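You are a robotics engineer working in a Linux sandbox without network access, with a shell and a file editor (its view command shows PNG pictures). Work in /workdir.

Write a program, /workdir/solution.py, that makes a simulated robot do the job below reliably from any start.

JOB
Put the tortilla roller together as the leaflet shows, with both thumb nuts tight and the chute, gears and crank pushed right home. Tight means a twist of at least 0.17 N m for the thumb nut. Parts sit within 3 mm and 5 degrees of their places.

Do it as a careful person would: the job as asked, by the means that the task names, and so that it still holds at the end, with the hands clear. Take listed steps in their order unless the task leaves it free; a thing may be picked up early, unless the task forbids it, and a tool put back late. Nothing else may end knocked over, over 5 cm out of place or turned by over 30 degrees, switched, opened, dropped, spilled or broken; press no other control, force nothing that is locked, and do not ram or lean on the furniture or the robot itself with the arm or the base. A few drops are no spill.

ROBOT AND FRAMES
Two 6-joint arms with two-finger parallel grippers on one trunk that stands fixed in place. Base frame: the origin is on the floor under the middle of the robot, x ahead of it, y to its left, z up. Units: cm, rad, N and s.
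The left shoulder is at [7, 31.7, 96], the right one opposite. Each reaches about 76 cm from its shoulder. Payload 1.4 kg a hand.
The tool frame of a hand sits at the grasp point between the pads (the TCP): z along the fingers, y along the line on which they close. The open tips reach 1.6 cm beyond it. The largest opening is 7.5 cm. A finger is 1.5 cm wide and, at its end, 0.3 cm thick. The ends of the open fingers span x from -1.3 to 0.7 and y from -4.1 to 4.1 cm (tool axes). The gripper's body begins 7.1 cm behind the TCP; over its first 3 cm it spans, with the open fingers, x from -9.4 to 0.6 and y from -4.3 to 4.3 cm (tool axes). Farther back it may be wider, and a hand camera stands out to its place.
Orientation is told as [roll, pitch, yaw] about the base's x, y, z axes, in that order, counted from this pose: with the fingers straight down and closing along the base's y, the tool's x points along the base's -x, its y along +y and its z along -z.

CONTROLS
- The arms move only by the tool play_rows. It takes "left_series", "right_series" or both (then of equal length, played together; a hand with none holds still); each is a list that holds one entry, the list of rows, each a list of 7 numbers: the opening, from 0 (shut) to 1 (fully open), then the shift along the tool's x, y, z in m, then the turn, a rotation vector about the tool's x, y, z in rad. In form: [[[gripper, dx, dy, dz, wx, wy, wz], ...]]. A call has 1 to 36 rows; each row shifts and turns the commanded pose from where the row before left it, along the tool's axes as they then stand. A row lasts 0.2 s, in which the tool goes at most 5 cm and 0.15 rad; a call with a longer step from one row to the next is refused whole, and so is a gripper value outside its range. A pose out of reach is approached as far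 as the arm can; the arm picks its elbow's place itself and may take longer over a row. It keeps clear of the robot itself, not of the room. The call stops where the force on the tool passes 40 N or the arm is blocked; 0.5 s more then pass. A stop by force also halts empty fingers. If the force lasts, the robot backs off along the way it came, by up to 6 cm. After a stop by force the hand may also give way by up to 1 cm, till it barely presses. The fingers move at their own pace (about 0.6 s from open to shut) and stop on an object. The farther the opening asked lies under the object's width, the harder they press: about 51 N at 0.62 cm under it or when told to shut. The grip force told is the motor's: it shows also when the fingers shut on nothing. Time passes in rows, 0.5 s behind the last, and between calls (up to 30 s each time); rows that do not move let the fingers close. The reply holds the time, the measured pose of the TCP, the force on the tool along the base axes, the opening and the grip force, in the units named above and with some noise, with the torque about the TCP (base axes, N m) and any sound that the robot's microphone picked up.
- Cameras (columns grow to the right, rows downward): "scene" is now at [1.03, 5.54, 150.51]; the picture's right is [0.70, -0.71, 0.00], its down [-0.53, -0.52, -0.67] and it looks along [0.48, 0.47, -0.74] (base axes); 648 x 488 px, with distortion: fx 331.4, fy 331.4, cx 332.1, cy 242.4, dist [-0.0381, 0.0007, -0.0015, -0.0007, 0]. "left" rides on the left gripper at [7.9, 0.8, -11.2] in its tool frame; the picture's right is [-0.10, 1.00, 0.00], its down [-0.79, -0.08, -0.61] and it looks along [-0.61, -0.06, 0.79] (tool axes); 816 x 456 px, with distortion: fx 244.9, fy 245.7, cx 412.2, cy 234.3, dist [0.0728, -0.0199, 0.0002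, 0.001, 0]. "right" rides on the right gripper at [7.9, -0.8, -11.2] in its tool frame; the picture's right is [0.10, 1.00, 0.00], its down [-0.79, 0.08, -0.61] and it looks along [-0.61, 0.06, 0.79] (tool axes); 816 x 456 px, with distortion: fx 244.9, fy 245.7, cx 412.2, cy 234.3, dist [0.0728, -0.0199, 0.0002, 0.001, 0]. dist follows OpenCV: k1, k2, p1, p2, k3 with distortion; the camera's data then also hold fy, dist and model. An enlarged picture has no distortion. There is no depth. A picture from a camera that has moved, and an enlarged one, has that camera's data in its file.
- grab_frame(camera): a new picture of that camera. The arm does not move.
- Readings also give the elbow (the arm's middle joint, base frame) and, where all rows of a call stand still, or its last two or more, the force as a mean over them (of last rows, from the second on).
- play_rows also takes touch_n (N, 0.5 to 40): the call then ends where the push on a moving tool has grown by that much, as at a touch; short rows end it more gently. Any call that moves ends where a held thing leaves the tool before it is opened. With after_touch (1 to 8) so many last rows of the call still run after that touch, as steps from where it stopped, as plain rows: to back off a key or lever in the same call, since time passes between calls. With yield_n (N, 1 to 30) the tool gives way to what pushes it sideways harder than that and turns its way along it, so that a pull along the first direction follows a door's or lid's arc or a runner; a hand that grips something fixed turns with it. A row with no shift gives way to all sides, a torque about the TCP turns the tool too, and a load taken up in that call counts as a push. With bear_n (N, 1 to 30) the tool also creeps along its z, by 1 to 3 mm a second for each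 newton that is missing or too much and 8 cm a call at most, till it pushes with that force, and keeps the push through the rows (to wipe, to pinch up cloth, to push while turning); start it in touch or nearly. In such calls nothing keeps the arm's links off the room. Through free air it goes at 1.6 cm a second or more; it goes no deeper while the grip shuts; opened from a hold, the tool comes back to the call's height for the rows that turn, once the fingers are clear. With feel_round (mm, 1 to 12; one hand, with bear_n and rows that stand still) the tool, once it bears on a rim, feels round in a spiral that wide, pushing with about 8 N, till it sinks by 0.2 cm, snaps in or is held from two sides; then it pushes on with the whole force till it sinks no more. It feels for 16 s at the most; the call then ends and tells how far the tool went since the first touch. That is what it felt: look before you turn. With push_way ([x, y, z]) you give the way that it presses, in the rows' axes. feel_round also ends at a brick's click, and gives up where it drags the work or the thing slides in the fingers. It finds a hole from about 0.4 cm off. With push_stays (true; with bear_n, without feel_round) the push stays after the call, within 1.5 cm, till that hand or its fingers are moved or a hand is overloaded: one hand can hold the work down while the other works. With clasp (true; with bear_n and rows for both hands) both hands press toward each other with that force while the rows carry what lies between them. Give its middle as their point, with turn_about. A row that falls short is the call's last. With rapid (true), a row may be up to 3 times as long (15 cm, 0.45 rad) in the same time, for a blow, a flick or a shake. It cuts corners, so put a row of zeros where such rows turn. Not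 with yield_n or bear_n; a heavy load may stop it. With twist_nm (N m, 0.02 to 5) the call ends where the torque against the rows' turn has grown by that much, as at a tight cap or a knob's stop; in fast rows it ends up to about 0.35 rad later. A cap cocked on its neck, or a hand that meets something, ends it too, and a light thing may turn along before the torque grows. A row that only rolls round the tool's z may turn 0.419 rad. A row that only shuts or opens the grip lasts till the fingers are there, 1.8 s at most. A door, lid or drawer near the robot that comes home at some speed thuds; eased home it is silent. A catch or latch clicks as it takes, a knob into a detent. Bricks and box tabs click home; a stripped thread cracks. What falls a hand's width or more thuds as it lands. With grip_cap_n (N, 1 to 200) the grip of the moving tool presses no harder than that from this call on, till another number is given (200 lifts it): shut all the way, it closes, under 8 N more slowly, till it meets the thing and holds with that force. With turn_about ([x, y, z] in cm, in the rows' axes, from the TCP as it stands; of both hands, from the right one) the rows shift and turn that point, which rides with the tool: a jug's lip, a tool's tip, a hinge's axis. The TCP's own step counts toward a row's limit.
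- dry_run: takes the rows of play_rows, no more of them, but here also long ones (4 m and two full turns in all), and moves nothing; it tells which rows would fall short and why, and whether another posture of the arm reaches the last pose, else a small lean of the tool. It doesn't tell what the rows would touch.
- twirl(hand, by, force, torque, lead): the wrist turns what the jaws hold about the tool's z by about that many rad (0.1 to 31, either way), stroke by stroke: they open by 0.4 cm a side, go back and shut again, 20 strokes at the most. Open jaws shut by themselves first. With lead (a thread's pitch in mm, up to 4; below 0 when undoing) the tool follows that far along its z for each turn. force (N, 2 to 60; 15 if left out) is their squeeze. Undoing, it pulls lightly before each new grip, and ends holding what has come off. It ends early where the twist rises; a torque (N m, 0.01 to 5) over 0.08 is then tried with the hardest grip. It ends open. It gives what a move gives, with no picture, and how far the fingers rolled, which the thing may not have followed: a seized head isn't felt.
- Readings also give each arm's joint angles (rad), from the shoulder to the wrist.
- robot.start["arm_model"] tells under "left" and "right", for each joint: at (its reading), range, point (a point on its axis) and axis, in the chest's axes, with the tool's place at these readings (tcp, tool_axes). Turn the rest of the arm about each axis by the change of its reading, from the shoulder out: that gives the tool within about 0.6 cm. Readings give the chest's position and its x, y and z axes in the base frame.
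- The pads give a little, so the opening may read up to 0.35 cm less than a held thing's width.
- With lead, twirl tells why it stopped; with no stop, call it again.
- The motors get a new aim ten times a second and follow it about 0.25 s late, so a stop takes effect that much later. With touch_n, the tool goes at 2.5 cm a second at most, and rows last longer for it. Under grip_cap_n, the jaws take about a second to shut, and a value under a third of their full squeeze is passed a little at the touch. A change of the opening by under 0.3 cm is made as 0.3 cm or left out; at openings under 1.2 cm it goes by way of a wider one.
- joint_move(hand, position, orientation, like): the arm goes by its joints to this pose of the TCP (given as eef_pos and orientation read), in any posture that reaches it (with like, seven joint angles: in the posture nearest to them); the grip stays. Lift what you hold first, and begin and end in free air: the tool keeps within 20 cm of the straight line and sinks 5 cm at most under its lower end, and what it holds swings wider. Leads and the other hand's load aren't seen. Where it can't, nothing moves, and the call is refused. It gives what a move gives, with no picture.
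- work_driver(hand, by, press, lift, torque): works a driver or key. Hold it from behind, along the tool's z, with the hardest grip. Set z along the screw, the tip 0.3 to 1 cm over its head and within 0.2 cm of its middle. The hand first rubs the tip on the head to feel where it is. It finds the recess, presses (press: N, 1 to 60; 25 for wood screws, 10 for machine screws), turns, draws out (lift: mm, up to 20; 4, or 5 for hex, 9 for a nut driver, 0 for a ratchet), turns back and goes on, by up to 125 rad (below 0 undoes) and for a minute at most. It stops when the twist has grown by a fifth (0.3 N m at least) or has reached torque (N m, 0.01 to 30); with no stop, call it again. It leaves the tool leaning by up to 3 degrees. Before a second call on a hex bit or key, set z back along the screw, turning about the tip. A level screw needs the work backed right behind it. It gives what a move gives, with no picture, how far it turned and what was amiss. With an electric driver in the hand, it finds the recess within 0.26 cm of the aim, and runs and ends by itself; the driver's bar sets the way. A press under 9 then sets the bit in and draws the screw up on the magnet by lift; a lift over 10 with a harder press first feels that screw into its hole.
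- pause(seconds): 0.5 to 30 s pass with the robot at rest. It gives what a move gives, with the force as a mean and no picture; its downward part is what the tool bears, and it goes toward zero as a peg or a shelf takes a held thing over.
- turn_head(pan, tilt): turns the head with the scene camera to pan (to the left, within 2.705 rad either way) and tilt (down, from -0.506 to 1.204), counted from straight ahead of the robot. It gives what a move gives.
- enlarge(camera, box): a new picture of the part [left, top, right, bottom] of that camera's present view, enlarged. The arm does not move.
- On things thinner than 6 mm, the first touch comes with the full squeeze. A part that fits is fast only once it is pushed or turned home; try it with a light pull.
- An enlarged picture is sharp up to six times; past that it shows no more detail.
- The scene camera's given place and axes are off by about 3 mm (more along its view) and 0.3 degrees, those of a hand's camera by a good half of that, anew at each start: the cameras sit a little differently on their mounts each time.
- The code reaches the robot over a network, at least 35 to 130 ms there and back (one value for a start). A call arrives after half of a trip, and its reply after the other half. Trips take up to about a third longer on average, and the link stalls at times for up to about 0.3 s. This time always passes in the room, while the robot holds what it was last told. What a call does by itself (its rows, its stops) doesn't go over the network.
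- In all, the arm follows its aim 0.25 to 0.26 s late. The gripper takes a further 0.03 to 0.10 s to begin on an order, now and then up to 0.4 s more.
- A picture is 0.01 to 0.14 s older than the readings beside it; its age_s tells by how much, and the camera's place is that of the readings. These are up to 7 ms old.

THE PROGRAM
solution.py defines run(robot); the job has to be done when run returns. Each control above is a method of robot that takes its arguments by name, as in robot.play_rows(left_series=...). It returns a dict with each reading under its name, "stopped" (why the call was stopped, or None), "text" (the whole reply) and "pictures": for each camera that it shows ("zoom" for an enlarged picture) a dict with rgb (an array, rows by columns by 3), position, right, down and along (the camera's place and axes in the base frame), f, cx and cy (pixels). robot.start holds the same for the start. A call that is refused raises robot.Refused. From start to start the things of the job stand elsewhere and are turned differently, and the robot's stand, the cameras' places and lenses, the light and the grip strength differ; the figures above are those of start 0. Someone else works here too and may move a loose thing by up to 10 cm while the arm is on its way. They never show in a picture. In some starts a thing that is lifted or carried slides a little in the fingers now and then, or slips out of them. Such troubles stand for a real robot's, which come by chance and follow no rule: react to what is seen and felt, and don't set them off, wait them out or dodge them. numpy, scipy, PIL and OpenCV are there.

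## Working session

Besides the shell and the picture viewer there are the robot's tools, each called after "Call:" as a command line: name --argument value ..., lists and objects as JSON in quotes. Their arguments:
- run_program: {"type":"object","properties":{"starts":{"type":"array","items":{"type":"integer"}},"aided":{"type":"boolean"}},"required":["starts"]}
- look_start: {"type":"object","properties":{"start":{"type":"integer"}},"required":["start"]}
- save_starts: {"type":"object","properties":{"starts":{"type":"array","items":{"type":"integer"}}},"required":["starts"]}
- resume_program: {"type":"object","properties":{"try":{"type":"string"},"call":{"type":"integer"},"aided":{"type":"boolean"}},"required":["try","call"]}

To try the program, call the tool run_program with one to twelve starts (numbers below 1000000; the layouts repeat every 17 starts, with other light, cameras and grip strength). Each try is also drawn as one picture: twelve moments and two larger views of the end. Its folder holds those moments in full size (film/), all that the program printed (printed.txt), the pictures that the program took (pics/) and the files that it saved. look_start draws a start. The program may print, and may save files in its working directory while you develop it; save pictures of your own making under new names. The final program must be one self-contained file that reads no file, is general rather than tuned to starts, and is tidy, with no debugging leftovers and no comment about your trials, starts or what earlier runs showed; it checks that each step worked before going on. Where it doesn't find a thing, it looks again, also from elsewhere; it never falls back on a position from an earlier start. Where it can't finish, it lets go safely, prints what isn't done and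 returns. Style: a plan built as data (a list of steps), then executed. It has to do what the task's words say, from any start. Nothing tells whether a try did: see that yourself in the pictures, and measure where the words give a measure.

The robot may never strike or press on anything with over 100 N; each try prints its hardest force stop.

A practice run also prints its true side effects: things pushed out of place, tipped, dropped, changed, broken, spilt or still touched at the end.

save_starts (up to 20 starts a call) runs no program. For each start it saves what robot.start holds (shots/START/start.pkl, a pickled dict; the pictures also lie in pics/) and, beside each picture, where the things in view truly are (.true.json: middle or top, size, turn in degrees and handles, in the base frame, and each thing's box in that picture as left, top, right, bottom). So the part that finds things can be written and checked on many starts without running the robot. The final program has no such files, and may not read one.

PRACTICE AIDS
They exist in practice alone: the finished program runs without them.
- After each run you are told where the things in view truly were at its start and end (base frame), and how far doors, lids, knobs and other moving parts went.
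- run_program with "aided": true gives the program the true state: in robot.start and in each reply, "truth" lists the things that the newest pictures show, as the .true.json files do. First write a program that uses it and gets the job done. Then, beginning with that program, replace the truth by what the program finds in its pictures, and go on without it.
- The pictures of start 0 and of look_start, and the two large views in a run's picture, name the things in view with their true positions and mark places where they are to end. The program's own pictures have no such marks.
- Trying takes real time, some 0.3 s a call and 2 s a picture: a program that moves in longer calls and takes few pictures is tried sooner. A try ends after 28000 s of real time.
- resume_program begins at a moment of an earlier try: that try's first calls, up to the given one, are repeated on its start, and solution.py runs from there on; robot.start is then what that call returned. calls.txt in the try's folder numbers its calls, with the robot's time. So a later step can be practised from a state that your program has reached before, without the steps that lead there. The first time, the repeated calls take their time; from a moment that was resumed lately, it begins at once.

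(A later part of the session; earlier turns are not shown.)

```bash
cd /workdir; cat src/e_arm.py
```

```text
# ---------------------------------------------------------------- the arms

SIDES = {'left': 1, 'right': -1}
WIDEST = 7.5
UPPER_ARM, FOREARM, FOREARM_BEND, WRIST_LINK = 26.405, 25.22, 0.2397, 7.4
WRIST_TO_TCP = np.array([4.44, 0, 16.62])
JOINT_AXES = (2, 1, 1, 1, 0, 2)
JOINT_STEPS = ((2, 0, 0), (0, 0, UPPER_ARM), (-FOREARM * np.sin(FOREARM_BEND), 0, FOREARM * np.cos(FOREARM_BEND)),
               (0, 0, WRIST_LINK), (0, 0, 0), WRIST_TO_TCP)
LOWEST = np.array([-2.5, -1.536, FOREARM_BEND + 0.2, -1.536, -1.536, -2.059])
HIGHEST = np.array([2.5, 2.059, 3.054, 1.536, 1.536, 2.059])
JOINT_LEVERS = np.array([45, 45, 35, 22, 17, 12])
LINK_BALLS = ([(2, (0, 0, 0), 5.5), (3, (0, 0, 0), 5.2), (4, (0, 0, 0), 4.0), (4, (-5.5, 0, 0), 4.6)]
              + [(2, np.multiply(JOINT_STEPS[2], share), 4.8) for share in (0.25, 0.5, 0.75)])
LINK_RADII = np.array([ball[2] for ball in LINK_BALLS])


def links(side, angles):
    """The poses of the six links and of the tool, for a stack of joint angles."""
    angles = np.asarray(angles, float)
    M, poses = shift(6, 30 * side, 96), []
    for k, axis in enumerate(JOINT_AXES):
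        a, b = (axis + 1) % 3, (axis + 2) % 3
        joint = np.tile(np.eye(4), angles.shape[:-1] + (1, 1))
        joint[..., a, a] = joint[..., b, b] = np.cos(angles[..., k])
        joint[..., b, a], joint[..., a, b] = np.sin(angles[..., k]), -np.sin(angles[..., k])
        poses.append(M @ joint)
        M = poses[-1] @ shift(*JOINT_STEPS[k])
    return poses + [M]


def angles_for(side, poses):
    """The joint angles for a stack of tool poses; out of reach, the elbow comes out straight."""
    R = poses[..., :3, :3]
    wrist = poses[..., :3, 3] - R @ WRIST_TO_TCP - [6, 30 * side, 96]
    swing = np.arctan2(wrist[..., 1], wrist[..., 0])
    cos, sin = np.cos(swing)[..., None], np.sin(swing)[..., None]
    outward, across = cos * R[..., 0, :] + sin * R[..., 1, :], cos * R[..., 1, :] - sin * R[..., 0, :]
    pitch = np.arctan2(outward[..., 2], R[..., 2, 2]) % (2 * np.pi)
    reach = np.hypot(wrist[..., 0], wrist[..., 1]) - 2 - WRIST_LINK * np.sin(pitch)
    height = wrist[..., 2] - WRIST_LINK * np.cos(pitch)
    fold = np.arccos(np.clip((reach ** 2 + height ** 2 - UPPER_ARM ** 2 - FOREARM ** 2) / (2 * UPPER_ARM * FOREARM), -1, 1))
    shoulder = np.arctan2(reach, height) - np.arctan2(FOREARM * np.sin(fold), UPPER_ARM + FOREARM * np.cos(fold))
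    return np.stack([swing, shoulder, fold + FOREARM_BEND, pitch - shoulder - fold - FOREARM_BEND,
                     np.arcsin(np.clip(-across[..., 2], -1, 1)), np.arctan2(across[..., 0], across[..., 1])], -1)


def eased(count):
    """Shares of a way, from its first step to its end, that start and stop gently."""
    pace = np.minimum(np.minimum(np.arange(1, count + 1), np.arange(count, 0, -1)), 3)
    return np.cumsum(pace) / pace.sum()


def zoom_box(view, points, least):
    pixels = view.project(points)
    low, high = np.clip(pixels.min(0), 0, view.size), np.clip(pixels.max(0), 0, view.size)
    half = view.size / 2 * np.clip(((high - low) / view.size).max(), least, 1)
    middle = np.clip((low + high) / 2, half, view.size - half)
    return [int(round(v)) for v in (*(middle - half), *(middle + half))]


class Link:
    """The robot's controls, and its newest readings."""

    def __init__(self, robot):
        self.robot, self.readings = robot, dict(robot.start)

    def call(self, control, **arguments):
        reply = getattr(self.robot, control)(**arguments)
        self.readings.update(reply)
        return reply


class Arm:
    """One arm, steered by where its hand truly is. The errors of its readings are learnt from its camera's views
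    of the frame: those of its stand, of its joints' zeros, their sag, and their play, which moving renews."""

    STAND, ZEROS, SAG, PLAY, WOBBLE = slice(0, 6), slice(6, 12), slice(12, 14), slice(14, 20), slice(20, 26)
    SIZES = np.array([0.3, 0.3, 0.2, 0.003, 0.003, 0.005, 0.015, 0.035, 0.035, 0.035, 0.035, 0.05, 0.008, 0.008]
                     + [0.0015, 0.003, 0.003, 0.004, 0.006, 0.008] + [0.03] * 3 + [0.001] * 3)
    BACKLASH = 0.0021
    TRAIL = np.array([0.001, 0.0028, 0.0035, 0.004, 0.0036, 0.003])

    def __init__(self, link, name):
        self.link, self.name, self.side = link, name, SIDES[name]
        self.errors, self.spread = np.zeros(len(self.SIZES)), np.diag(self.SIZES ** 2)
        self.lens = View(link.robot.start['pictures'][name])
        self.mount = inverse(self.reading) @ self.lens.pose
        self.asked, self.lag, self.ways = self.opening, 0.0, np.zeros(6)

    def told(self, what):
        return self.link.readings[f'{self.name}_{what}']

    @property
    def reading(self):
        return rigid(Rotation.from_euler('xyz', self.told('orientation')).as_matrix() * [-1, 1, -1], self.told('eef_pos'))

    @property
    def opening(self):
        return self.told('opening')

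    @property
    def force(self):
        return np.array(self.told('wrist_force'), float)

    @property
    def pose(self):
        return self.true_pose(self.reading, self.errors)

    @property
    def angles(self):
        return angles_for(self.side, self.pose)

    def true_pose(self, reading, errors):
        angles = angles_for(self.side, reading)
        upper, lower = np.sin(angles[1]), np.sin(angles[1] + angles[2] - FOREARM_BEND)
        angles = angles + errors[self.ZEROS] + errors[self.PLAY]
        angles[:3] += [self.lag, *errors[self.SAG] * [upper + lower - 1.5, lower - 1]]
        return nudge(errors[self.STAND], (50, 0, TABLE)) @ links(self.side, angles)[-1] @ nudge(errors[self.WOBBLE])

    def reading_for(self, pose):
        reading = pose
        for _ in range(4):
            reading = reading @ inverse(self.true_pose(reading, self.errors)) @ pose
        return reading

    def slack(self, angles):
        """How far the joints stay from their limits."""
        read = angles - self.errors[self.ZEROS]
        return np.minimum(read - LOWEST, HIGHEST - read).min(-1)

    def balls(self, angles, opening):
        """Centres and radii of the balls that fill the hand and the forearm, for a stack of joint angles."""
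        poses = links(self.side, angles)
        hand = HAND[:, :3] + np.multiply.outer(np.multiply.outer(opening, HAND[:, 4] / 2), Y)
        hand = hand @ np.swapaxes(poses[-1][..., :3, :3], -1, -2) + poses[-1][..., None, :3, 3]
        rest = np.stack([poses[k][..., :3, :] @ np.append(point, 1) for k, point, _ in LINK_BALLS], -2)
        return np.concatenate([hand, rest], -2), np.concatenate([HAND[:, 3], LINK_RADII])

    def solids(self):
        centres, radii = self.balls(self.angles, self.opening)
        hand = [box((-9.5, -6.5, -15), (0.7, 6.5, FINGER_END), self.pose), box((0, -2.5, -14.5), (10.5, 2.5, -10), self.pose)]
        return hand + [rod(r, -r, r, at=shift(*c)) for c, r in zip(centres[len(HAND):], radii[len(HAND):])]

    # ---- seeing

    def look(self, points, least=0.17):
        camera = self.pose @ self.mount
        self.lens.pose = camera
        picture = self.link.call('enlarge', camera=self.name, box=zoom_box(self.lens, points, least))['pictures']['zoom']
        return View(picture, camera, [(hand_shape(self.opening), self.pose)])

    def check_mount(self):
        """Finds how the camera sits, from the fingers that it sees."""
        fingers = hand_shape(self.opening, with_body=False)
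        view = self.look(moved(self.pose, corners((-3, -5.5, -5), (1, 5.5, 3))))
        view.pose, view.blocked_by = self.mount, []
        fit = Fit(fingers, np.eye(4), [view], leeway(np.eye(4), 0.18, 0.003))
        if fit.match > 0.4:
            self.mount = inverse(fit.pose) @ self.mount

    def camera_rates(self, errors, pivot):
        """How the camera's pose changes, as a twist about the pivot, with each error."""
        reading = self.reading
        back = inverse(self.true_pose(reading, errors))
        changes = [self.true_pose(reading, errors + step) @ back for step in np.diag(self.SIZES) * 0.01]
        return np.array([np.concatenate([moved(M, pivot) - pivot, turn_of(M)]) for M in changes]).T / (self.SIZES * 0.01)

    def doubt(self, pivot):
        rates = self.camera_rates(self.errors, pivot)
        return np.linalg.cholesky(rates @ self.spread @ rates.T)

    def learn(self, pose, spread, pivot):
        """Takes in a measured pose of the tool, whose own errors are twists about the pivot."""
        errors = self.errors
        for _ in range(3):
            rates = self.camera_rates(errors, pivot)
            M = pose @ inverse(self.true_pose(self.reading, errors))
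            miss = np.concatenate([moved(M, pivot) - pivot, turn_of(M)]) + rates @ (errors - self.errors)
            gain = self.spread @ rates.T @ np.linalg.inv(rates @ self.spread @ rates.T + spread)
            errors = self.errors + gain @ miss
        self.errors, self.spread = errors, self.spread - gain @ rates @ self.spread
        self.spread = (self.spread + self.spread.T) / 2

    def forget(self, travel):
        keep = np.ones(len(self.SIZES))
        keep[self.PLAY] = np.exp(-travel / 0.3 - travel.max() / 1.5)
        keep[self.WOBBLE] = 0.7 * np.exp(-travel.max() / 0.1)
        self.errors = self.errors * keep
        self.spread = self.spread * np.outer(keep, keep) + np.diag((1 - keep ** 2) * self.SIZES ** 2)

    # ---- moving

    def play(self, poses, openings=None, **options):
        """Plays one row for each of these true poses, leading each joint by as much as it trails.
        Returns why it stopped early, if it did."""
        openings = [self.asked] * len(poses) if openings is None else openings
        angles = angles_for(self.side, np.array([self.pose, *poses]))
        self.forget(np.abs(np.diff(angles, axis=0)).sum(0))
        targets, rows, first_ways = [self.reading], [], self.ways
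        for pose, step in zip(poses, np.diff(angles, axis=0)):
            self.ways = np.sign(step) + (self.ways - np.sign(step)) * np.exp(-np.abs(step) / 0.005)
            if abs(step[0]) > 0.0008:
                self.lag = -self.BACKLASH * np.sign(step[0])
            aim = angles_for(self.side, self.reading_for(pose))
            targets.append(links(self.side, aim + self.TRAIL * (self.ways - first_ways))[-1])
        for start, end, opening in zip(targets, targets[1:], openings):
            step = inverse(start) @ end
            count = int(max(norm(step[:3, 3]) / 4.9, norm(turn_of(step)) / 0.147)) + 1
            for k in range(count):
                part = inverse(between(start, end, k / count)) @ between(start, end, (k + 1) / count)
                rows.append([float(np.clip(opening / WIDEST, 0, 1)), *map(float, part[:3, 3] / 100), *map(float, turn_of(part))])
        for first in range(0, len(rows), 36):
            self.asked = rows[first:first + 36][-1][0] * WIDEST
            stopped = self.link.call('play_rows', **{self.name + '_series': [rows[first:first + 36]]}, **options)['stopped']
            if stopped:
                return stopped
        overshoot = angles_for(self.side, self.reading)[0] - aim[0]
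        if overshoot * self.lag > 0:
            self.lag = np.clip(self.lag - overshoot / 2, -self.BACKLASH, self.BACKLASH)
        return None

    def line(self, start, end, pace):
        twist = gap(start, end)
        count = int(np.ceil(max(norm(twist[:3]) / pace, norm(twist[3:]) / min(pace / 15, 0.12), 0.1)))
        return [between(start, end, share) for share in eased(count + 2 * (count > 2))]

    def glide(self, target, pace=1.0, **options):
        """Goes straight to the target, by `pace` cm a row."""
        return self.play(self.line(self.pose, target, pace), **options)

    def home_in(self, target, within=0.07, tries=3, **options):
        """Goes to the target and makes up for what the joints' friction holds back."""
        for _ in range(tries):
            miss = gap(self.pose, target)
            if norm(miss[:3]) < within and norm(miss[3:]) < within / 6:
                break
            stopped = self.glide(target, **options)
            if stopped:
                return stopped
        return None

    def follow(self, corners_, pace=3.5):
        """Goes through these joint angles."""
        fine = np.concatenate([np.linspace(a, b, 40) for a, b in zip(corners_, corners_[1:])])
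        tools = links(self.side, fine)[-1]
        shifts = np.linalg.norm(np.diff(tools[:, :3, 3], axis=0), axis=1) / pace
        turns = np.linalg.norm(np.diff(tools[:, :3, :3], axis=0), axis=(1, 2)) / np.sqrt(2) / 0.13
        marks = np.append(0, np.cumsum(np.maximum(shifts, turns) + 1e-9))
        steps = eased(int(marks[-1]) + 3) * marks[-1]
        return self.play(links(self.side, np.stack([np.interp(steps, marks, column) for column in fine.T], 1))[-1])

    def bear(self, way, force, rows=6, **options):
        """Creeps along the way till the tool pushes with this force."""
        step = np.diff(angles_for(self.side, np.array([self.pose, shift(*way) @ self.pose])), axis=0)[0]
        self.forget(np.abs(step))
        self.ways, self.lag = np.tanh(step / 0.005), -self.BACKLASH * np.tanh(step[0] / 0.005)
        return self.link.call('play_rows', **{self.name + '_series': [[[self.asked / WIDEST] + [0.0] * 6] * rows]}, bear_n=force,
                              push_way=[float(v) for v in way @ self.pose[:3, :3]], **options)['stopped']

    def grip(self, opening, **options):
        self.asked = float(np.clip(opening, 0, WIDEST))
        rows = [[self.asked / WIDEST] + [0.0] * 6] * 2
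        self.link.call('play_rows', **{self.name + '_series': [rows]}, **options)


class Head:
    """The scene camera, turned toward the work."""

    def __init__(self, link):
        self.link, self.correction = link, np.eye(4)
        self.lens = View(link.robot.start['pictures']['scene'])

    def face(self, point):
        way = point - self.lens.pose[:3, 3]
        self.link.call('turn_head', pan=float(np.arctan2(way[1], way[0])), tilt=float(min(np.arctan2(-way[2], norm(way[:2])), 1.2)))
        self.lens, self.correction = View(self.link.call('grab_frame', camera='scene')['pictures']['scene']), np.eye(4)

    def correct(self, motion):
        self.correction, self.lens.pose = motion @ self.correction, motion @ self.lens.pose

    def look(self, points, least=0.17):
        picture = self.link.call('enlarge', camera='scene', box=zoom_box(self.lens, points, least))['pictures']['zoom']
        return View(picture, self.correction @ camera_pose(picture))
```

```bash
cd /workdir; cat src/f_room.py src/g_plan.py
```

```text
# ---------------------------------------------------------------- the room, and ways through it

class Trouble(Exception):
    """Something went otherwise than planned."""


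class Part:
    def __init__(self, kind, pose=None):
        self.kind, self.pose, self.fitted = kind, pose, False

    @property
    def solids(self):
        return placed(self.kind.solids, self.pose)

    @property
    def centre(self):
        return moved(self.pose, self.kind.middle)

    def corners(self, border=0.0):
        return moved(self.pose, corners(self.kind.shape.low - border, self.kind.shape.high + border))


ROBOT_SOLIDS = [box((-20, -41, 0), (16, 41, 89)), rod(8, 89, 160, (-1, 0))]
WORKTOP = [box((-60, -26, -5), (60, 60, -0.3)), box((-80, -80, -74), (-49, 60, 120)), box((54, -60, -74), (90, 60, 18))]
LEAFLET = [box((-32, 0, 0), (32, 20, 32), shift(0, 16, 0) @ turn(X, -20 * DEG))]


class Room:
    """Where the frame, the parts and the arms are."""

    def __init__(self, link):
        self.link, self.head, self.arms = link, Head(link), [Arm(link, name) for name in SIDES]
        self.frame, self.parts, self.fixtures = None, [], []

    def obstacles(self, arm, without=(), more=()):
        solids = ROBOT_SOLIDS + self.fixtures + list(more)
        if self.frame is not None:
            solids = solids + placed(WORKTOP + LEAFLET + FRAME_SOLIDS, self.frame)
        solids = solids + [solid for part in self.parts if part.pose is not None and part not in without for solid in part.solids]
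        return Obstacles(solids + [solid for other in self.arms if arm not in (None, other) for solid in other.solids()])

    def sights(self, without=()):
        return [(part.kind.shape, part.pose) for part in self.parts if part.pose is not None and part not in without]

    def arm_balls(self):
        balls = [arm.balls(arm.angles, arm.opening) for arm in self.arms]
        for arm in self.arms:
            shoulder, elbow = (M[:3, 3] for M in links(arm.side, arm.angles)[1:3])
            balls.append((np.linspace(shoulder, elbow, 6), np.full(6, 5.0)))
        return np.vstack([centres for centres, _ in balls]), np.concatenate([radii for _, radii in balls]) + 0.25

    def scene(self, points, without=(), least=0.17):
        """A scene picture of these points that knows what stands in the way."""
        view = self.head.look(points, least)
        view.blocked_by, view.balls = self.sights(without), self.arm_balls()
        return view


def clearance(arm, angles, opening, obstacles, load=None, far=2.0):
    """The least gap between the obstacles and the arm with its load (points in the tool's axes), for a stack of angles."""
    centres, radii = arm.balls(angles, opening)
    least = np.minimum(*((obstacles.distance(centres[..., some, :], far + radii[some].max()) - radii[some]).min(-1)
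                         for some in (radii < 1.4, radii >= 1.4)))
    if load is not None:
        tools = links(arm.side, angles)[-1]
        points = load @ np.swapaxes(tools[..., :3, :3], -1, -2) + tools[..., None, :3, 3]
        least = np.minimum(least, obstacles.distance(points, far).min(-1))
    return least


def raised(arm, angles, up, back):
    """Joint angles with the hand higher and nearer, and leaning forward as far as the wrist needs it."""
    outward = np.array([np.cos(angles[0]), np.sin(angles[0]), 0])
    pose = shift(*(up * Z - back * outward)) @ links(arm.side, angles)[-1]
    options = angles_for(arm.side, np.array([turn(np.cross(outward, Z), lean, pose[:3, 3]) @ pose for lean in np.arange(12) * 0.08]))
    return list(options[arm.slack(options) > 0.04][:1])


def route(arm, start, end, opening, obstacles, load=None, gap_wanted=1.8):
    """A short list of joint angles from start to end with free straight ways between them, or None."""
    ends = np.array([start, end])
    room_at_ends = np.minimum(clearance(arm, ends, opening, obstacles, load), gap_wanted)
    centres_at_ends = arm.balls(ends, opening)[0]

    def free(a, b):
        angles = np.linspace(a, b, int(norm((b - a) * JOINT_LEVERS) / 1.2) + 3)
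        away = np.linalg.norm(arm.balls(angles, opening)[0][:, None, 0] - centres_at_ends[:, 0], axis=2)
        needed = np.minimum((room_at_ends - 0.1 - 0.3 * np.abs(room_at_ends) + 0.15 * away).min(1), gap_wanted)
        return (clearance(arm, angles, opening, obstacles, load) >= needed).all()

    nodes = [start, end]
    for angles in (start, end, (start + end) / 2):
        for up, back in ((2, 0), (5, 0), (9, 0), (14, 0), (20, 4), (2, 5), (8, 7), (14, 12), (24, 15)):
            nodes += raised(arm, angles, up, back)
    chance = np.random.default_rng(0)
    for _ in range(3):
        nodes = nodes[:2] + [q for q in nodes[2:] if arm.slack(q) > 0.04 and free(q, q)]
        lengths = np.linalg.norm((np.array(nodes)[:, None] - np.array(nodes)) * JOINT_LEVERS, axis=2) + 3
        proven = np.zeros(lengths.shape, bool)
        for _ in range(150):
            before = dijkstra(lengths, indices=1, return_predecessors=True)[1]
            if before[0] < 0:
                break
            way = [0]
            while way[-1] != 1:
                way.append(before[way[-1]])
            for a, b in zip(way, way[1:]):
                if not proven[a, b] and not free(nodes[a], nodes[b]):
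                    lengths[a, b] = lengths[b, a] = np.inf
                    break
                proven[a, b] = proven[b, a] = True
            else:
                return [nodes[k] for k in way]
        nodes += [q + chance.normal(size=6) * [0.25, 0.2, 0.25, 0.3, 0.4, 0.6] for q in nodes[:30]]
    return None


# ---------------------------------------------------------------- choosing an arm and a hold

HOVER, REACH_IN, LET_GO = 4.0, 1.2, 0.7
DOWNWARD = np.diag([-1.0, 1, -1])


class Entry:
    """A way to put a part in: its poses from where it hovers to where it is let go, and the price of this way."""

    def __init__(self, poses, cost=0.0, **notes):
        self.poses, self.cost, self.notes = poses, cost, notes


class Hold:
    def __init__(self, arm, grip, width, cost, entry=None):
        self.arm, self.grip, self.width, self.cost, self.entry = arm, grip, width, cost, entry


def support(part, pose):
    bottom = moved(pose, part.kind.skin)[:, 2].min()
    return box((-15, -15, -2), (15, 15, 0), shift(*pose[:2, 3], bottom))


def strain(arm, tools):
    """Joint angles for tool poses (holds, then moments), and a price that rises near the joints' limits."""
    angles = angles_for(arm.side, tools)
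    slack = arm.slack(angles).min(-1)
    return angles, np.where(slack > 0.05, 0.12 / np.maximum(slack, 0.05), np.inf)


def squeeze(gaps):
    return np.where(gaps > 0.04, 0.25 / (np.maximum(gaps, 0) + 0.12), np.inf)


def pick_costs(room, arm, part, pose):
    """The price of each of the kind's grips on the part at this pose."""
    kind = part.kind
    tools = pose @ kind.grips
    angles, costs = strain(arm, np.stack([tools, tools @ shift(z=-1.5), tools @ shift(z=-HOVER), shift(z=1.5) @ tools], 1))
    costs += kind.costs + np.where(tools[:, 2, 2] < 0.1, 0, np.inf)
    open_to = np.flatnonzero(np.isfinite(costs))
    if len(open_to):
        obstacles = room.obstacles(arm, [part], placed(kind.solids, pose) + [support(part, pose)])
        gaps = clearance(arm, angles[open_to, :3], kind.widths[open_to, None] + REACH_IN, obstacles)
        costs[open_to] += squeeze(gaps.min(1))
    return costs


def best_hold(room, arm, part, costs, entries, most=500):
    """The cheapest grip and entry for this arm, given what each grip costs at the start."""
    kind, usable, options = part.kind, np.flatnonzero(np.isfinite(costs)), []
    for entry in entries if len(usable) else ():
        tools = np.array(entry.poses) @ kind.grips[usable, None]
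        angles, prices = strain(arm, np.concatenate([tools, tools[:, -1:], tools[:, -1:] @ shift(z=-1.5), tools[:, -1:] @ shift(z=-3)], 1))
        prices += costs[usable] + entry.cost + np.where(tools[:, -1, 2, 2] < 0.1, 0, np.inf)
        options += [(prices[k], usable[k], entry, angles[k]) for k in np.flatnonzero(np.isfinite(prices))]
    options.sort(key=lambda option: option[0])
    obstacles, best = room.obstacles(arm, [part]), None
    for first in range(0, len(options), most):
        if best and best.cost < options[first][0] + 0.3:
            break
        prices, grips_, ways, angles = zip(*options[first:first + most])
        angles = np.array(angles)
        openings = kind.widths[list(grips_), None] + LET_GO * (np.arange(angles.shape[1]) >= angles.shape[1] - 3)
        prices = prices + squeeze(clearance(arm, angles[:, -3], openings[:, -3], obstacles))
        left = np.flatnonzero(np.isfinite(prices))
        if len(left):
            prices[left] += 0.5 * squeeze(clearance(arm, angles[left], openings[left], obstacles).min(1))
        k = np.argmin(prices)
        if np.isfinite(prices[k]) and (best is None or prices[k] < best.cost):
            best = Hold(arm, kind.grips[grips_[k]], kind.widths[grips_[k]], prices[k], ways[k])
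    return best


def cheapest(holds):
    return min((hold for hold in holds if hold), key=lambda hold: hold.cost, default=None)


def viewpoints(room, arm, target, distances, gap_wanted):
    """Joint angles from which the hand's camera sees the target just past the fingers, and where the camera then is."""
    bearing = np.arctan2(target[1] - 30 * arm.side, target[0] - 6)
    turns = np.array([(bearing + swing, -lean, roll) for swing in np.arange(-3, 4) * 0.4 for lean in np.arange(0, 1.5, 0.2)
                      for roll in np.arange(-4, 5) * 0.4])
    axes = Rotation.from_euler('ZYZ', turns).as_matrix() @ DOWNWARD
    tools = np.tile(np.eye(4), (len(distances), len(axes), 1, 1))
    tools[..., :3, :3] = axes
    for k, distance in enumerate(distances):
        tools[k, :, :3, 3] = target - axes @ (arm.mount[:3, 3] + distance * np.array([-0.33, 0, 0.944]))
    angles = angles_for(arm.side, tools.reshape(-1, 4, 4))
    angles = angles[arm.slack(angles) > 0.15]
    angles = angles[clearance(arm, angles, WIDEST, room.obstacles(arm), far=gap_wanted + 1) > gap_wanted] if len(angles) else angles
    return angles, (links(arm.side, angles)[-1] @ arm.mount)[:, :3, 3]
```

```bash
cd /workdir; cat src/i_hands.py; cat dev/run.py dev/lib.py; cat mk.sh fits.sh dev/bundle.py
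```

```text
# ---------------------------------------------------------------- handling parts

FRAME_BOX = corners((-9, -8, 3), (9, 8, 14))
FIT_FLOOR = np.diag(np.array([0.012] * 3 + [0.0006] * 3) ** 2)


def travel(room, arm, end, part=None, held=None, pace=3.5):
    """Takes the arm round everything to these joint angles, with the part that it holds."""
    load = None if part is None else moved(held, part.kind.skin)
    way = route(arm, arm.angles, end, max(arm.opening, arm.asked), room.obstacles(arm, [part]), load)
    if way is None:
        raise Trouble(f'the {arm.name} arm finds no free way')
    stopped = arm.follow(way, pace)
    if stopped:
        raise Trouble(f'the {arm.name} arm was stopped: {stopped}')


def sight(room, arm, points=None, without=(), more=()):
    """Looks at the frame, and so learns where the hand truly is. Returns the view, or None if the frame isn't made out."""
    view = arm.look(moved(room.frame, FRAME_BOX) if points is None else points)
    view.blocked_by += room.sights(without) + list(more)
    pivot = moved(room.frame, (0, 0, 8))
    fit = Fit(FRAME, room.frame, [view], 1.5 * arm.doubt(pivot), pivot=pivot, most=1200)
    if fit.match < 0.5 or fit.count < 120:
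        return None
    arm.learn(room.frame @ inverse(fit.pose) @ arm.pose, fit.spread + FIT_FLOOR, pivot)
    view.pose, view.blocked_by = arm.pose @ arm.mount, [(hand_shape(arm.opening), arm.pose)]
    return view


def tools_at(point, azimuths, leans, rolls, contact):
    """Tool poses that put the contact (tool axes) on the point, leaning from straight down toward each azimuth."""
    turns = np.array([(azimuth, -lean, roll) for azimuth in azimuths for lean in leans for roll in rolls])
    tools = np.tile(np.eye(4), (len(turns), 1, 1))
    tools[:, :3, :3] = Rotation.from_euler('ZYZ', turns).as_matrix() @ DOWNWARD
    tools[:, :3, 3] = point - tools[:, :3, :3] @ contact
    return tools, turns


def calibrate(room, arm):
    """Shows the frame to the hand's camera in a few unlike postures."""
    arm.check_mount()
    seen = []
    for _ in range(7):
        options = viewpoints(room, arm, moved(room.frame, (0, 0, 7)), (32, 40) if not seen else (28, 34), 6 if not seen else 4)[0]
        if not len(options):
            return False
        price = np.linalg.norm((options - arm.angles) * JOINT_LEVERS, axis=1) / 60 + 0.1 / arm.slack(options)
        for angles in seen:
            price += 4 * np.exp(-np.linalg.norm((options - angles) * [2, 2, 2, 1.5, 1.5, 0.8], axis=1))
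        travel(room, arm, options[np.argmin(price)])
        if sight(room, arm):
            seen.append(arm.angles)
        if len(seen) == 4:
            return True
    return False


def refit(room, arm, part, shifts=(0.5, 0.5, 0.35), spin=0.06):
    """Looks at a lying part from the hand and corrects its pose."""
    view = arm.look(part.corners(1.0 + shifts[0]))
    view.blocked_by += room.sights([part]) + [(FRAME, room.frame)]
    doubt = leeway(part.pose, shifts, (0.008, 0.008, spin))
    if part.kind.axle is not None:
        doubt = np.column_stack([doubt, np.append(np.zeros(3), part.pose[:3, :3] @ part.kind.axle * 0.05)])
    fit = Fit(part.kind.shape, part.pose, [view], doubt)
    if fit.match < 0.45 or fit.count < 60:
        raise Trouble(f'the {part.kind.name} is not where it was')
    part.pose = fit.pose


class Carry:
    """A part in a hand."""

    def __init__(self, room, part, hold):
        self.room, self.part, self.arm, self.width = room, part, hold.arm, hold.width
        self.held = inverse(hold.grip)

    @property
    def pose(self):
        return self.arm.pose @ self.held

    def tool_for(self, pose):
        return pose @ inverse(self.held)

    def check_grip(self):
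        if not self.width - 0.45 < self.arm.opening < self.width + 0.35 or self.arm.opening < 0.03:
            raise Trouble(f'the {self.part.kind.name} is not between the fingers')

    def inspect(self, view=None, slip=0.12):
        """Finds how the part lies in the hand."""
        self.check_grip()
        self.part.pose = self.pose
        view = view or self.arm.look(self.part.corners(1.0))
        view.blocked_by = view.blocked_by[:1] + self.room.sights([self.part]) + [(FRAME, self.room.frame)]
        tool = self.arm.pose
        for scale in (1, 4):
            doubt = leeway(tool, np.array([slip, 0.04, slip]) * scale, np.array([0.015, 0.04, 0.015]) * scale, tool)
            fit = Fit(self.part.kind.shape, self.pose, [view], doubt, pivot=moved(tool, (0, 0, 1)))
            if fit.match > 0.55:
                self.held, self.part.pose = inverse(tool) @ fit.pose, fit.pose
                return
        raise Trouble(f'the {self.part.kind.name} has slipped')

    def bring(self, pose):
        travel(self.room, self.arm, angles_for(self.arm.side, self.tool_for(pose)), self.part, self.held, 2.5)
        self.check_grip()

    def watch(self):
        """Looks at the part with the scene camera, and so learns where the hand is."""
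        view = self.room.scene(self.part.corners(1.0), [self.part])
        view.blocked_by.append((FRAME, self.room.frame))
        pivot = self.part.centre
        fit = Fit(self.part.kind.shape, self.pose, [view], 2 * self.arm.doubt(pivot), pivot=pivot)
        if fit.match < 0.55 or fit.count < 120:
            return False
        self.arm.learn(self.tool_for(fit.pose), fit.spread + 9 * FIT_FLOOR, pivot)
        return True

    def measure(self, focus=None):
        """Finds the part's pose from what the cameras see of it and of the frame."""
        self.part.pose = self.pose
        points = np.vstack([self.part.corners(0.5), moved(self.room.frame, FRAME_BOX) if focus is None else focus])
        view = sight(self.room, self.arm, points, [self.part], [(self.part.kind.shape, self.pose)])
        self.inspect(view)
        known = (self.part.kind.size > 12 and self.watch()) or view is not None
        self.part.pose = self.pose
        return known

    def align(self, pose, within=0.08, focus=None):
        for _ in range(5):
            known = self.measure(focus)
            miss = gap(self.pose, pose)
            if known and norm(miss[:3]) < within and norm(miss[3:]) * max(self.part.kind.size, 6) < 3 * within:
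                return
            self.arm.home_in(self.tool_for(pose), within * 0.8)

    def let_go(self, by=LET_GO):
        arm = self.arm
        self.part.pose = self.pose
        arm.grip(self.width + by)
        arm.glide(arm.pose @ shift(z=-3), 0.6)


def pick(room, part, choose):
    """Picks the part up with the hold that choose(arms, a price for each tool pose) gives."""
    hold = choose(room.arms, None)
    arm = hold.arm
    arm.asked = min(hold.width + 3, WIDEST)
    travel(room, arm, angles_for(arm.side, part.pose @ hold.grip @ shift(z=-HOVER)))
    refit(room, arm, part)
    hold = choose([arm], arm.pose @ shift(z=HOVER))
    arm.asked = hold.width + REACH_IN
    arm.glide(part.pose @ hold.grip @ shift(z=-2))
    refit(room, arm, part, (0.15, 0.15, 0.15), 0.02)
    target = part.pose @ hold.grip
    arm.home_in(target @ shift(z=-1.5), 0.1, 1)
    arm.home_in(target, 0.08, 2, pace=0.5)
    arm.grip(0)
    carry = Carry(room, part, hold)
    carry.check_grip()
    arm.glide(shift(z=1.5) @ arm.pose, 0.5)
    carry.inspect(slip=0.2)
    return carry, hold.entry
"""dev harness: the real sources + logging"""
from lib import *
import lib, os, traceback
LOG=[]; N=[0]
_fit=Fit.__init__
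def fit_logged(self,shape,guess,views,doubt,*a,**k):
    t=time.process_time(); _fit(self,shape,guess,views,doubt,*a,**k); t=time.process_time()-t
    if k.get('most',700)<300: return
    name=next((x.name.split()[0] for x in vars(lib).values() if isinstance(x,Kind) and x.shape is shape),'frame' if shape is FRAME else 'other')
    tw=doubt@self.state; N[0]+=1
    print(f'   fit#{N[0]} {name} m={self.match:.2f} n={self.count} d={tw[:3].round(2)} {(tw[3:]/DEG).round(1)} {t:.1f}s')
    os.makedirs('fits',exist_ok=True); cv2.imwrite(f'fits/{N[0]:03d}.jpg',draw(views[0],[(shape,self.pose)],txt=f'{N[0]} {name} {self.match:.2f}',most=900))
Fit.__init__=fit_logged
_learn=Arm.learn
def learn_logged(self,pose,spread,pivot):
    LOG.append(dict(arm=self.name,reading=self.reading,pose=pose,spread=spread,pivot=pivot,before=self.pose,opening=self.opening,t=self.link.readings['time'])); _learn(self,pose,spread,pivot)
Arm.learn=learn_logged
_call=Link.call; VERB=[0]; CALLS=[0]
def call_logged(self,control,**a):
    r=_call(self,control,**a); CALLS[0]+=1
    if control not in('enlarge','grab_frame') and (VERB[0] or r['stopped']):
        h='right' if 'right_series' in a or a.get('hand')=='right' else 'left'
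        print(f"   call{CALLS[0]} {h} {({k:v for k,v in a.items() if 'series' not in k and k!='push_way'})} p={r[h+'_eef_pos']} f={r[h+'_wrist_force']} tq={r[h+'_wrist_torque']} o={r[h+'_opening']} g={r[h+'_gripper_force']} {(r['stopped'] or '')[:(70 if 'feel_round' not in a else 400)]}",'')
    odd=[l for l in r['text'].split('\n') if not l.startswith(('time','left joints','right joints','left_','right_','chest','head','stopped'))] if control not in('enlarge','grab_frame','turn_head') else []
    if odd: print('   NOTE',CALLS[0],odd)
    return r
Link.call=call_logged
KINDS={'tortilla chute':CHUTE,'plain roller':PLAIN,'forming roller':FORMING,'bearing bar':BAR,'roller gear':GEAR,'roller crank':CRANK,'dough hopper':HOPPER,'thumb nut':NUT}
def true_pose(t):
    k=KINDS[t['name']]; R=turn(Z,t['yaw']*DEG)@turn(X,(90 if k is CRANK else -t['tilt'])*DEG)
    return shift(*t['centre'])@R@shift(*-k.middle)
def rel(room,M):
    A=inverse(room.frame)@M; return f'{A[:3,3].round(2)} {(turn_of(A)/DEG).round(1)}'
def snap(room,name='state'):
    """so that resume_program can go on from here"""
    link=room.link; robot=link.robot; link.robot=None; pickle.dump(room,open(f'{name}.pkl','wb')); link.robot=robot; print(f'== snap {name} after call {CALLS[0]}')
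def unsnap(robot,run,name):
    room=pickle.load(open(glob.glob(f'/workdir/runs/{int(run):03d}_*/{name}.pkl')[0],'rb')); room.link.robot=robot; room.link.readings.update(robot.start)
    for a in room.arms: a.ways=getattr(a,'ways',np.zeros(6))
    for p in room.parts: p.kind=next(k for k in KINDS.values() if k.name==p.kind.name)
    return room
def photo(room,pts,name,least=.17):
    lens=View(room.link.call('grab_frame',camera='scene')['pictures']['scene'])
    p=room.link.call('enlarge',camera='scene',box=zoom_box(lens,pts,least))['pictures']['zoom']; cv2.imwrite(name+'.png',p['rgb'][:,:,::-1]); return View(p)
def guarded(f):
    def run(robot):
        try: f(robot)
        except Exception: traceback.print_exc(file=sys.stdout)
        pickle.dump(LOG,open('learn.pkl','wb'))
    return run
import core0,json
def setup(robot,k=1,F=(54.87,7.56,-89.9)):
    room=Room(Link(robot)); room.frame=shift(*F[:2],74)@turn(Z,F[2]*DEG)
    room.parts=[Part(KINDS[t['name']],true_pose(t)) for t in json.load(open(f'/workdir/shots/{k}/pics/000_scene.true.json'))['things'] if t['name'] in KINDS]
    room.home={a.name:angles_for(a.side,core0.tool([24,30*a.side,101])) for a in room.arms}
    for a in room.arms: travel(room,a,room.home[a.name])
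    room.head.face(room.frame[:3,3])
    v=room.scene(moved(room.frame,corners((-10,-10,0),(10,10,14)))); f=Fit(FRAME,room.frame,[v],leeway(room.frame,.4,.006)); room.head.correct(room.frame@inverse(f.pose))
    for a in room.arms:
        print(calibrate(room,a),a.errors[:14]); travel(room,a,room.home[a.name])
    snap(room,'cal'); return room
def chooser(room,part,entries):
    def choose(arms,near):
        def costs(a):
            c=pick_costs(room,a,part,part.pose)
            if near is not None: c+=8*np.linalg.norm((part.pose@part.kind.grips)[:,:3,:3]-near[:3,:3],axis=(1,2))
            return c
        t=time.process_time(); h=cheapest(best_hold(room,a,part,costs(a),entries) for a in arms)
        T=inverse(room.frame)@h.entry.poses[-1]@h.grip; print(f'hold {h.arm.name} cost={h.cost:.2f} z={T[:3,2].round(2)} y={T[:3,1].round(2)} p={T[:3,3].round(2)} pickz={(part.pose@h.grip)[:3,2].round(2)} {h.entry.notes} {time.process_time()-t:.1f}s'); return h
    return choose
def truth(room,name,near=None):
    """true middle (base frame) of a thing in the newest pictures"""
    ts=[t for t in room.link.readings.get('truth',[]) if t['name']==name]
    return [(t['centre'],t['yaw'],t['tilt']) for t in ts]
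def park(room,*arms):
    for a in arms or room.arms: travel(room,a,room.home[a.name])
def layout(k):
    """an offline room with the true places of layout k"""
    class R: start=pickle.load(open(f'/workdir/shots/{k}/start.pkl','rb'))
    room=Room(Link(R)); room.frame=pickle.load(open('/workdir/dev/frames.pkl','rb'))[k].copy(); room.frame[2,3]=74
    things={}
    for f in glob.glob(f'/workdir/shots/{k}/pics/*.true.json'):
        for t in json.load(open(f))['things']: things[t['name'],tuple(t['centre'])]=t
    room.things=list(things.values()); order=list(KINDS)
    room.parts=[Part(KINDS[t['name']],true_pose(t)) for t in sorted((t for t in room.things if t['name'] in KINDS),key=lambda t:order.index(t['name']))]
    for a in room.arms:
        room.link.readings[a.name+'_eef_pos']=[24,30*a.side,108]; room.link.readings[a.name+'_orientation']=[0,0,0]
    return room
def resight(room,a): 
    return sight(room,a)
import glob,sys,os
_src=''.join(open(f).read() for f in sorted(glob.glob('/workdir/src/[a-y]_*.py')))
exec(compile(_src,'/workdir/dev/_all.py','exec'))
open('/workdir/dev/_all.py','w').write(_src)
import pickle,time
sys.path.insert(0,'/workdir')
from tile import tile
def load(n): return pickle.load(open(glob.glob(f'/workdir/runs/{int(n):03d}_*/log.pkl')[0],'rb'))
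np.set_printoptions(precision=3,suppress=True,linewidth=170)
def draw(view,things,s=1,txt='',im=None,most=3000):
    if im is None:
        im=(255*(view.rgb[:,:,::-1]/255.)**0.8).astype(np.uint8)
        im=cv2.resize(im,None,fx=s,fy=s,interpolation=cv2.INTER_CUBIC)
    for sh,P in things:
        o=Outline(sh,P,view,most)
        if len(o.points)==0: continue
        o.search(3); _,sure=o.pull(np.zeros(len(o.points)),0.8)
        for p,u in zip(o.pixels,sure):
            cv2.circle(im,tuple(np.round(((p+.5)*s-.5)*8).astype(int)),4,(255,0,0) if u>.5 else (0,0,255),-1,cv2.LINE_AA,3)
    cv2.putText(im,txt,(5,18),0,.55,(255,0,255),2)
    return im
def show(ims,cols=2,w=None,name='v'): tile(ims,f'/workdir/pics/{name}.png',cols,w)
def ortho(view,P,origin,u,v,ur,vr,s=50):
    us=np.arange(ur[0],ur[1],1/s); vs=np.arange(vr[1],vr[0],-1/s)
    pts=np.array(origin)+us[None,:,None]*np.array(u)+vs[:,None,None]*np.array(v)
    im=cv2.remap(view.rgb[:,:,::-1],np.float32(view.project(moved(P,pts))),None,cv2.INTER_CUBIC)
    im=np.clip((im.astype(float)-20)*1.25,0,255).astype(np.uint8)
    for a in range(int(np.ceil(ur[0])),int(ur[1])+1):
        cv2.putText(im,str(a),(int((a-ur[0])*s)-5,12),0,.4,(255,0,255),1)
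        for b in range(int(np.ceil(vr[0])),int(vr[1])+1): cv2.circle(im,(int((a-ur[0])*s),int((vr[1]-b)*s)),2,(0,0,255),-1)
    for b in range(int(np.ceil(vr[0])),int(vr[1])+1): cv2.putText(im,str(b),(2,int((vr[1]-b)*s)+4),0,.4,(255,0,255),1)
    return im
#!/bin/bash
# make a stub solution.py that runs dev/$1.py
cat > /workdir/solution.py <<F
import sys
sys.dont_write_bytecode=True
sys.path.insert(0,'/workdir/dev')
from $1 import run
F
#!/bin/bash
# fits.sh RUN cols width idx...
d=$(ls -d /workdir/runs/$(printf %03d $1)_*); c=$2; w=$3; shift 3; f=""
for i in "$@"; do if [[ $i =~ ^[0-9]+$ ]]; then f="$f $d/fits/$(printf %03d $i).jpg"; else f="$f $d/$i"; fi; done
python /workdir/tile.py /workdir/pics/v.png $c $w $f
from lib import *
def bundle(build,P,items,free,rounds=((6,2.5),(4,1.5),(3,1.0),(3,.8),(3,.8)),most=1500,verbose=True):
    """items: dicts(views,pose,doubt,[pivot]); refines the params in free and each item's pose"""
    P=dict(P); k=len(free)
    for it in items: it.setdefault('state',np.zeros(it['doubt'].shape[1])); it.setdefault('guess',it['pose']); it.setdefault('pivot',it['guess'][:3,3])
    at=lambda it,s: nudge(it['doubt']@s,it['pivot'])@it['guess']
    for span,blur in rounds:
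        sh=build(**P); alt=[build(**{**P,n:P[n]+1e-3}) for n in free]
        n=k+sum(len(it['state']) for it in items); rows=[]; c=k
        for it in items:
            m=len(it['state']); pose=at(it,it['state'])
            for v in it['views']:
                o=Outline(sh,pose,v,most)
                if len(o.points)<8: continue
                o.search(span); J=np.zeros((len(o.points),n)); pts=o.points
                for j,a in enumerate(alt): o.points=a.on_edges(o.edges,o.share)[0]; J[:,j]=o.slide(pose)*1e3
                o.points=pts
                for j in range(m): J[:,c+j]=o.slide(at(it,it['state']+np.eye(m)[j]*1e-3))*1e3
                rows.append((o,J))
            c+=m
        x=np.zeros(n); s0=np.concatenate([np.zeros(k)]+[it['state'] for it in items]); pri=np.r_[np.full(k,25.),np.ones(n-k)]
        for _ in range(8):
            H=np.diag(pri); g=-pri*(s0+x); ms=[]
            for o,J in rows:
                pull,sure=o.pull(J@x,blur); W=J.T*sure*min(.5,200/len(J))/.36; H=H+W@J; g=g+W@pull; ms.append(sure.mean())
            x+=np.linalg.solve(H,g)
        for j,nm in enumerate(free): P[nm]+=x[j]
        c=k
        for it in items: m=len(it['state']); it['state']=it['state']+x[c:c+m]; c+=m; it['pose']=at(it,it['state'])
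    sd=np.sqrt(np.diag(np.linalg.inv(H)))
    if verbose: print(', '.join(f'{n}={P[n]:.3f}~{sd[j]:.3f}' for j,n in enumerate(free))); print('match',np.round(ms,2))
    return P
```

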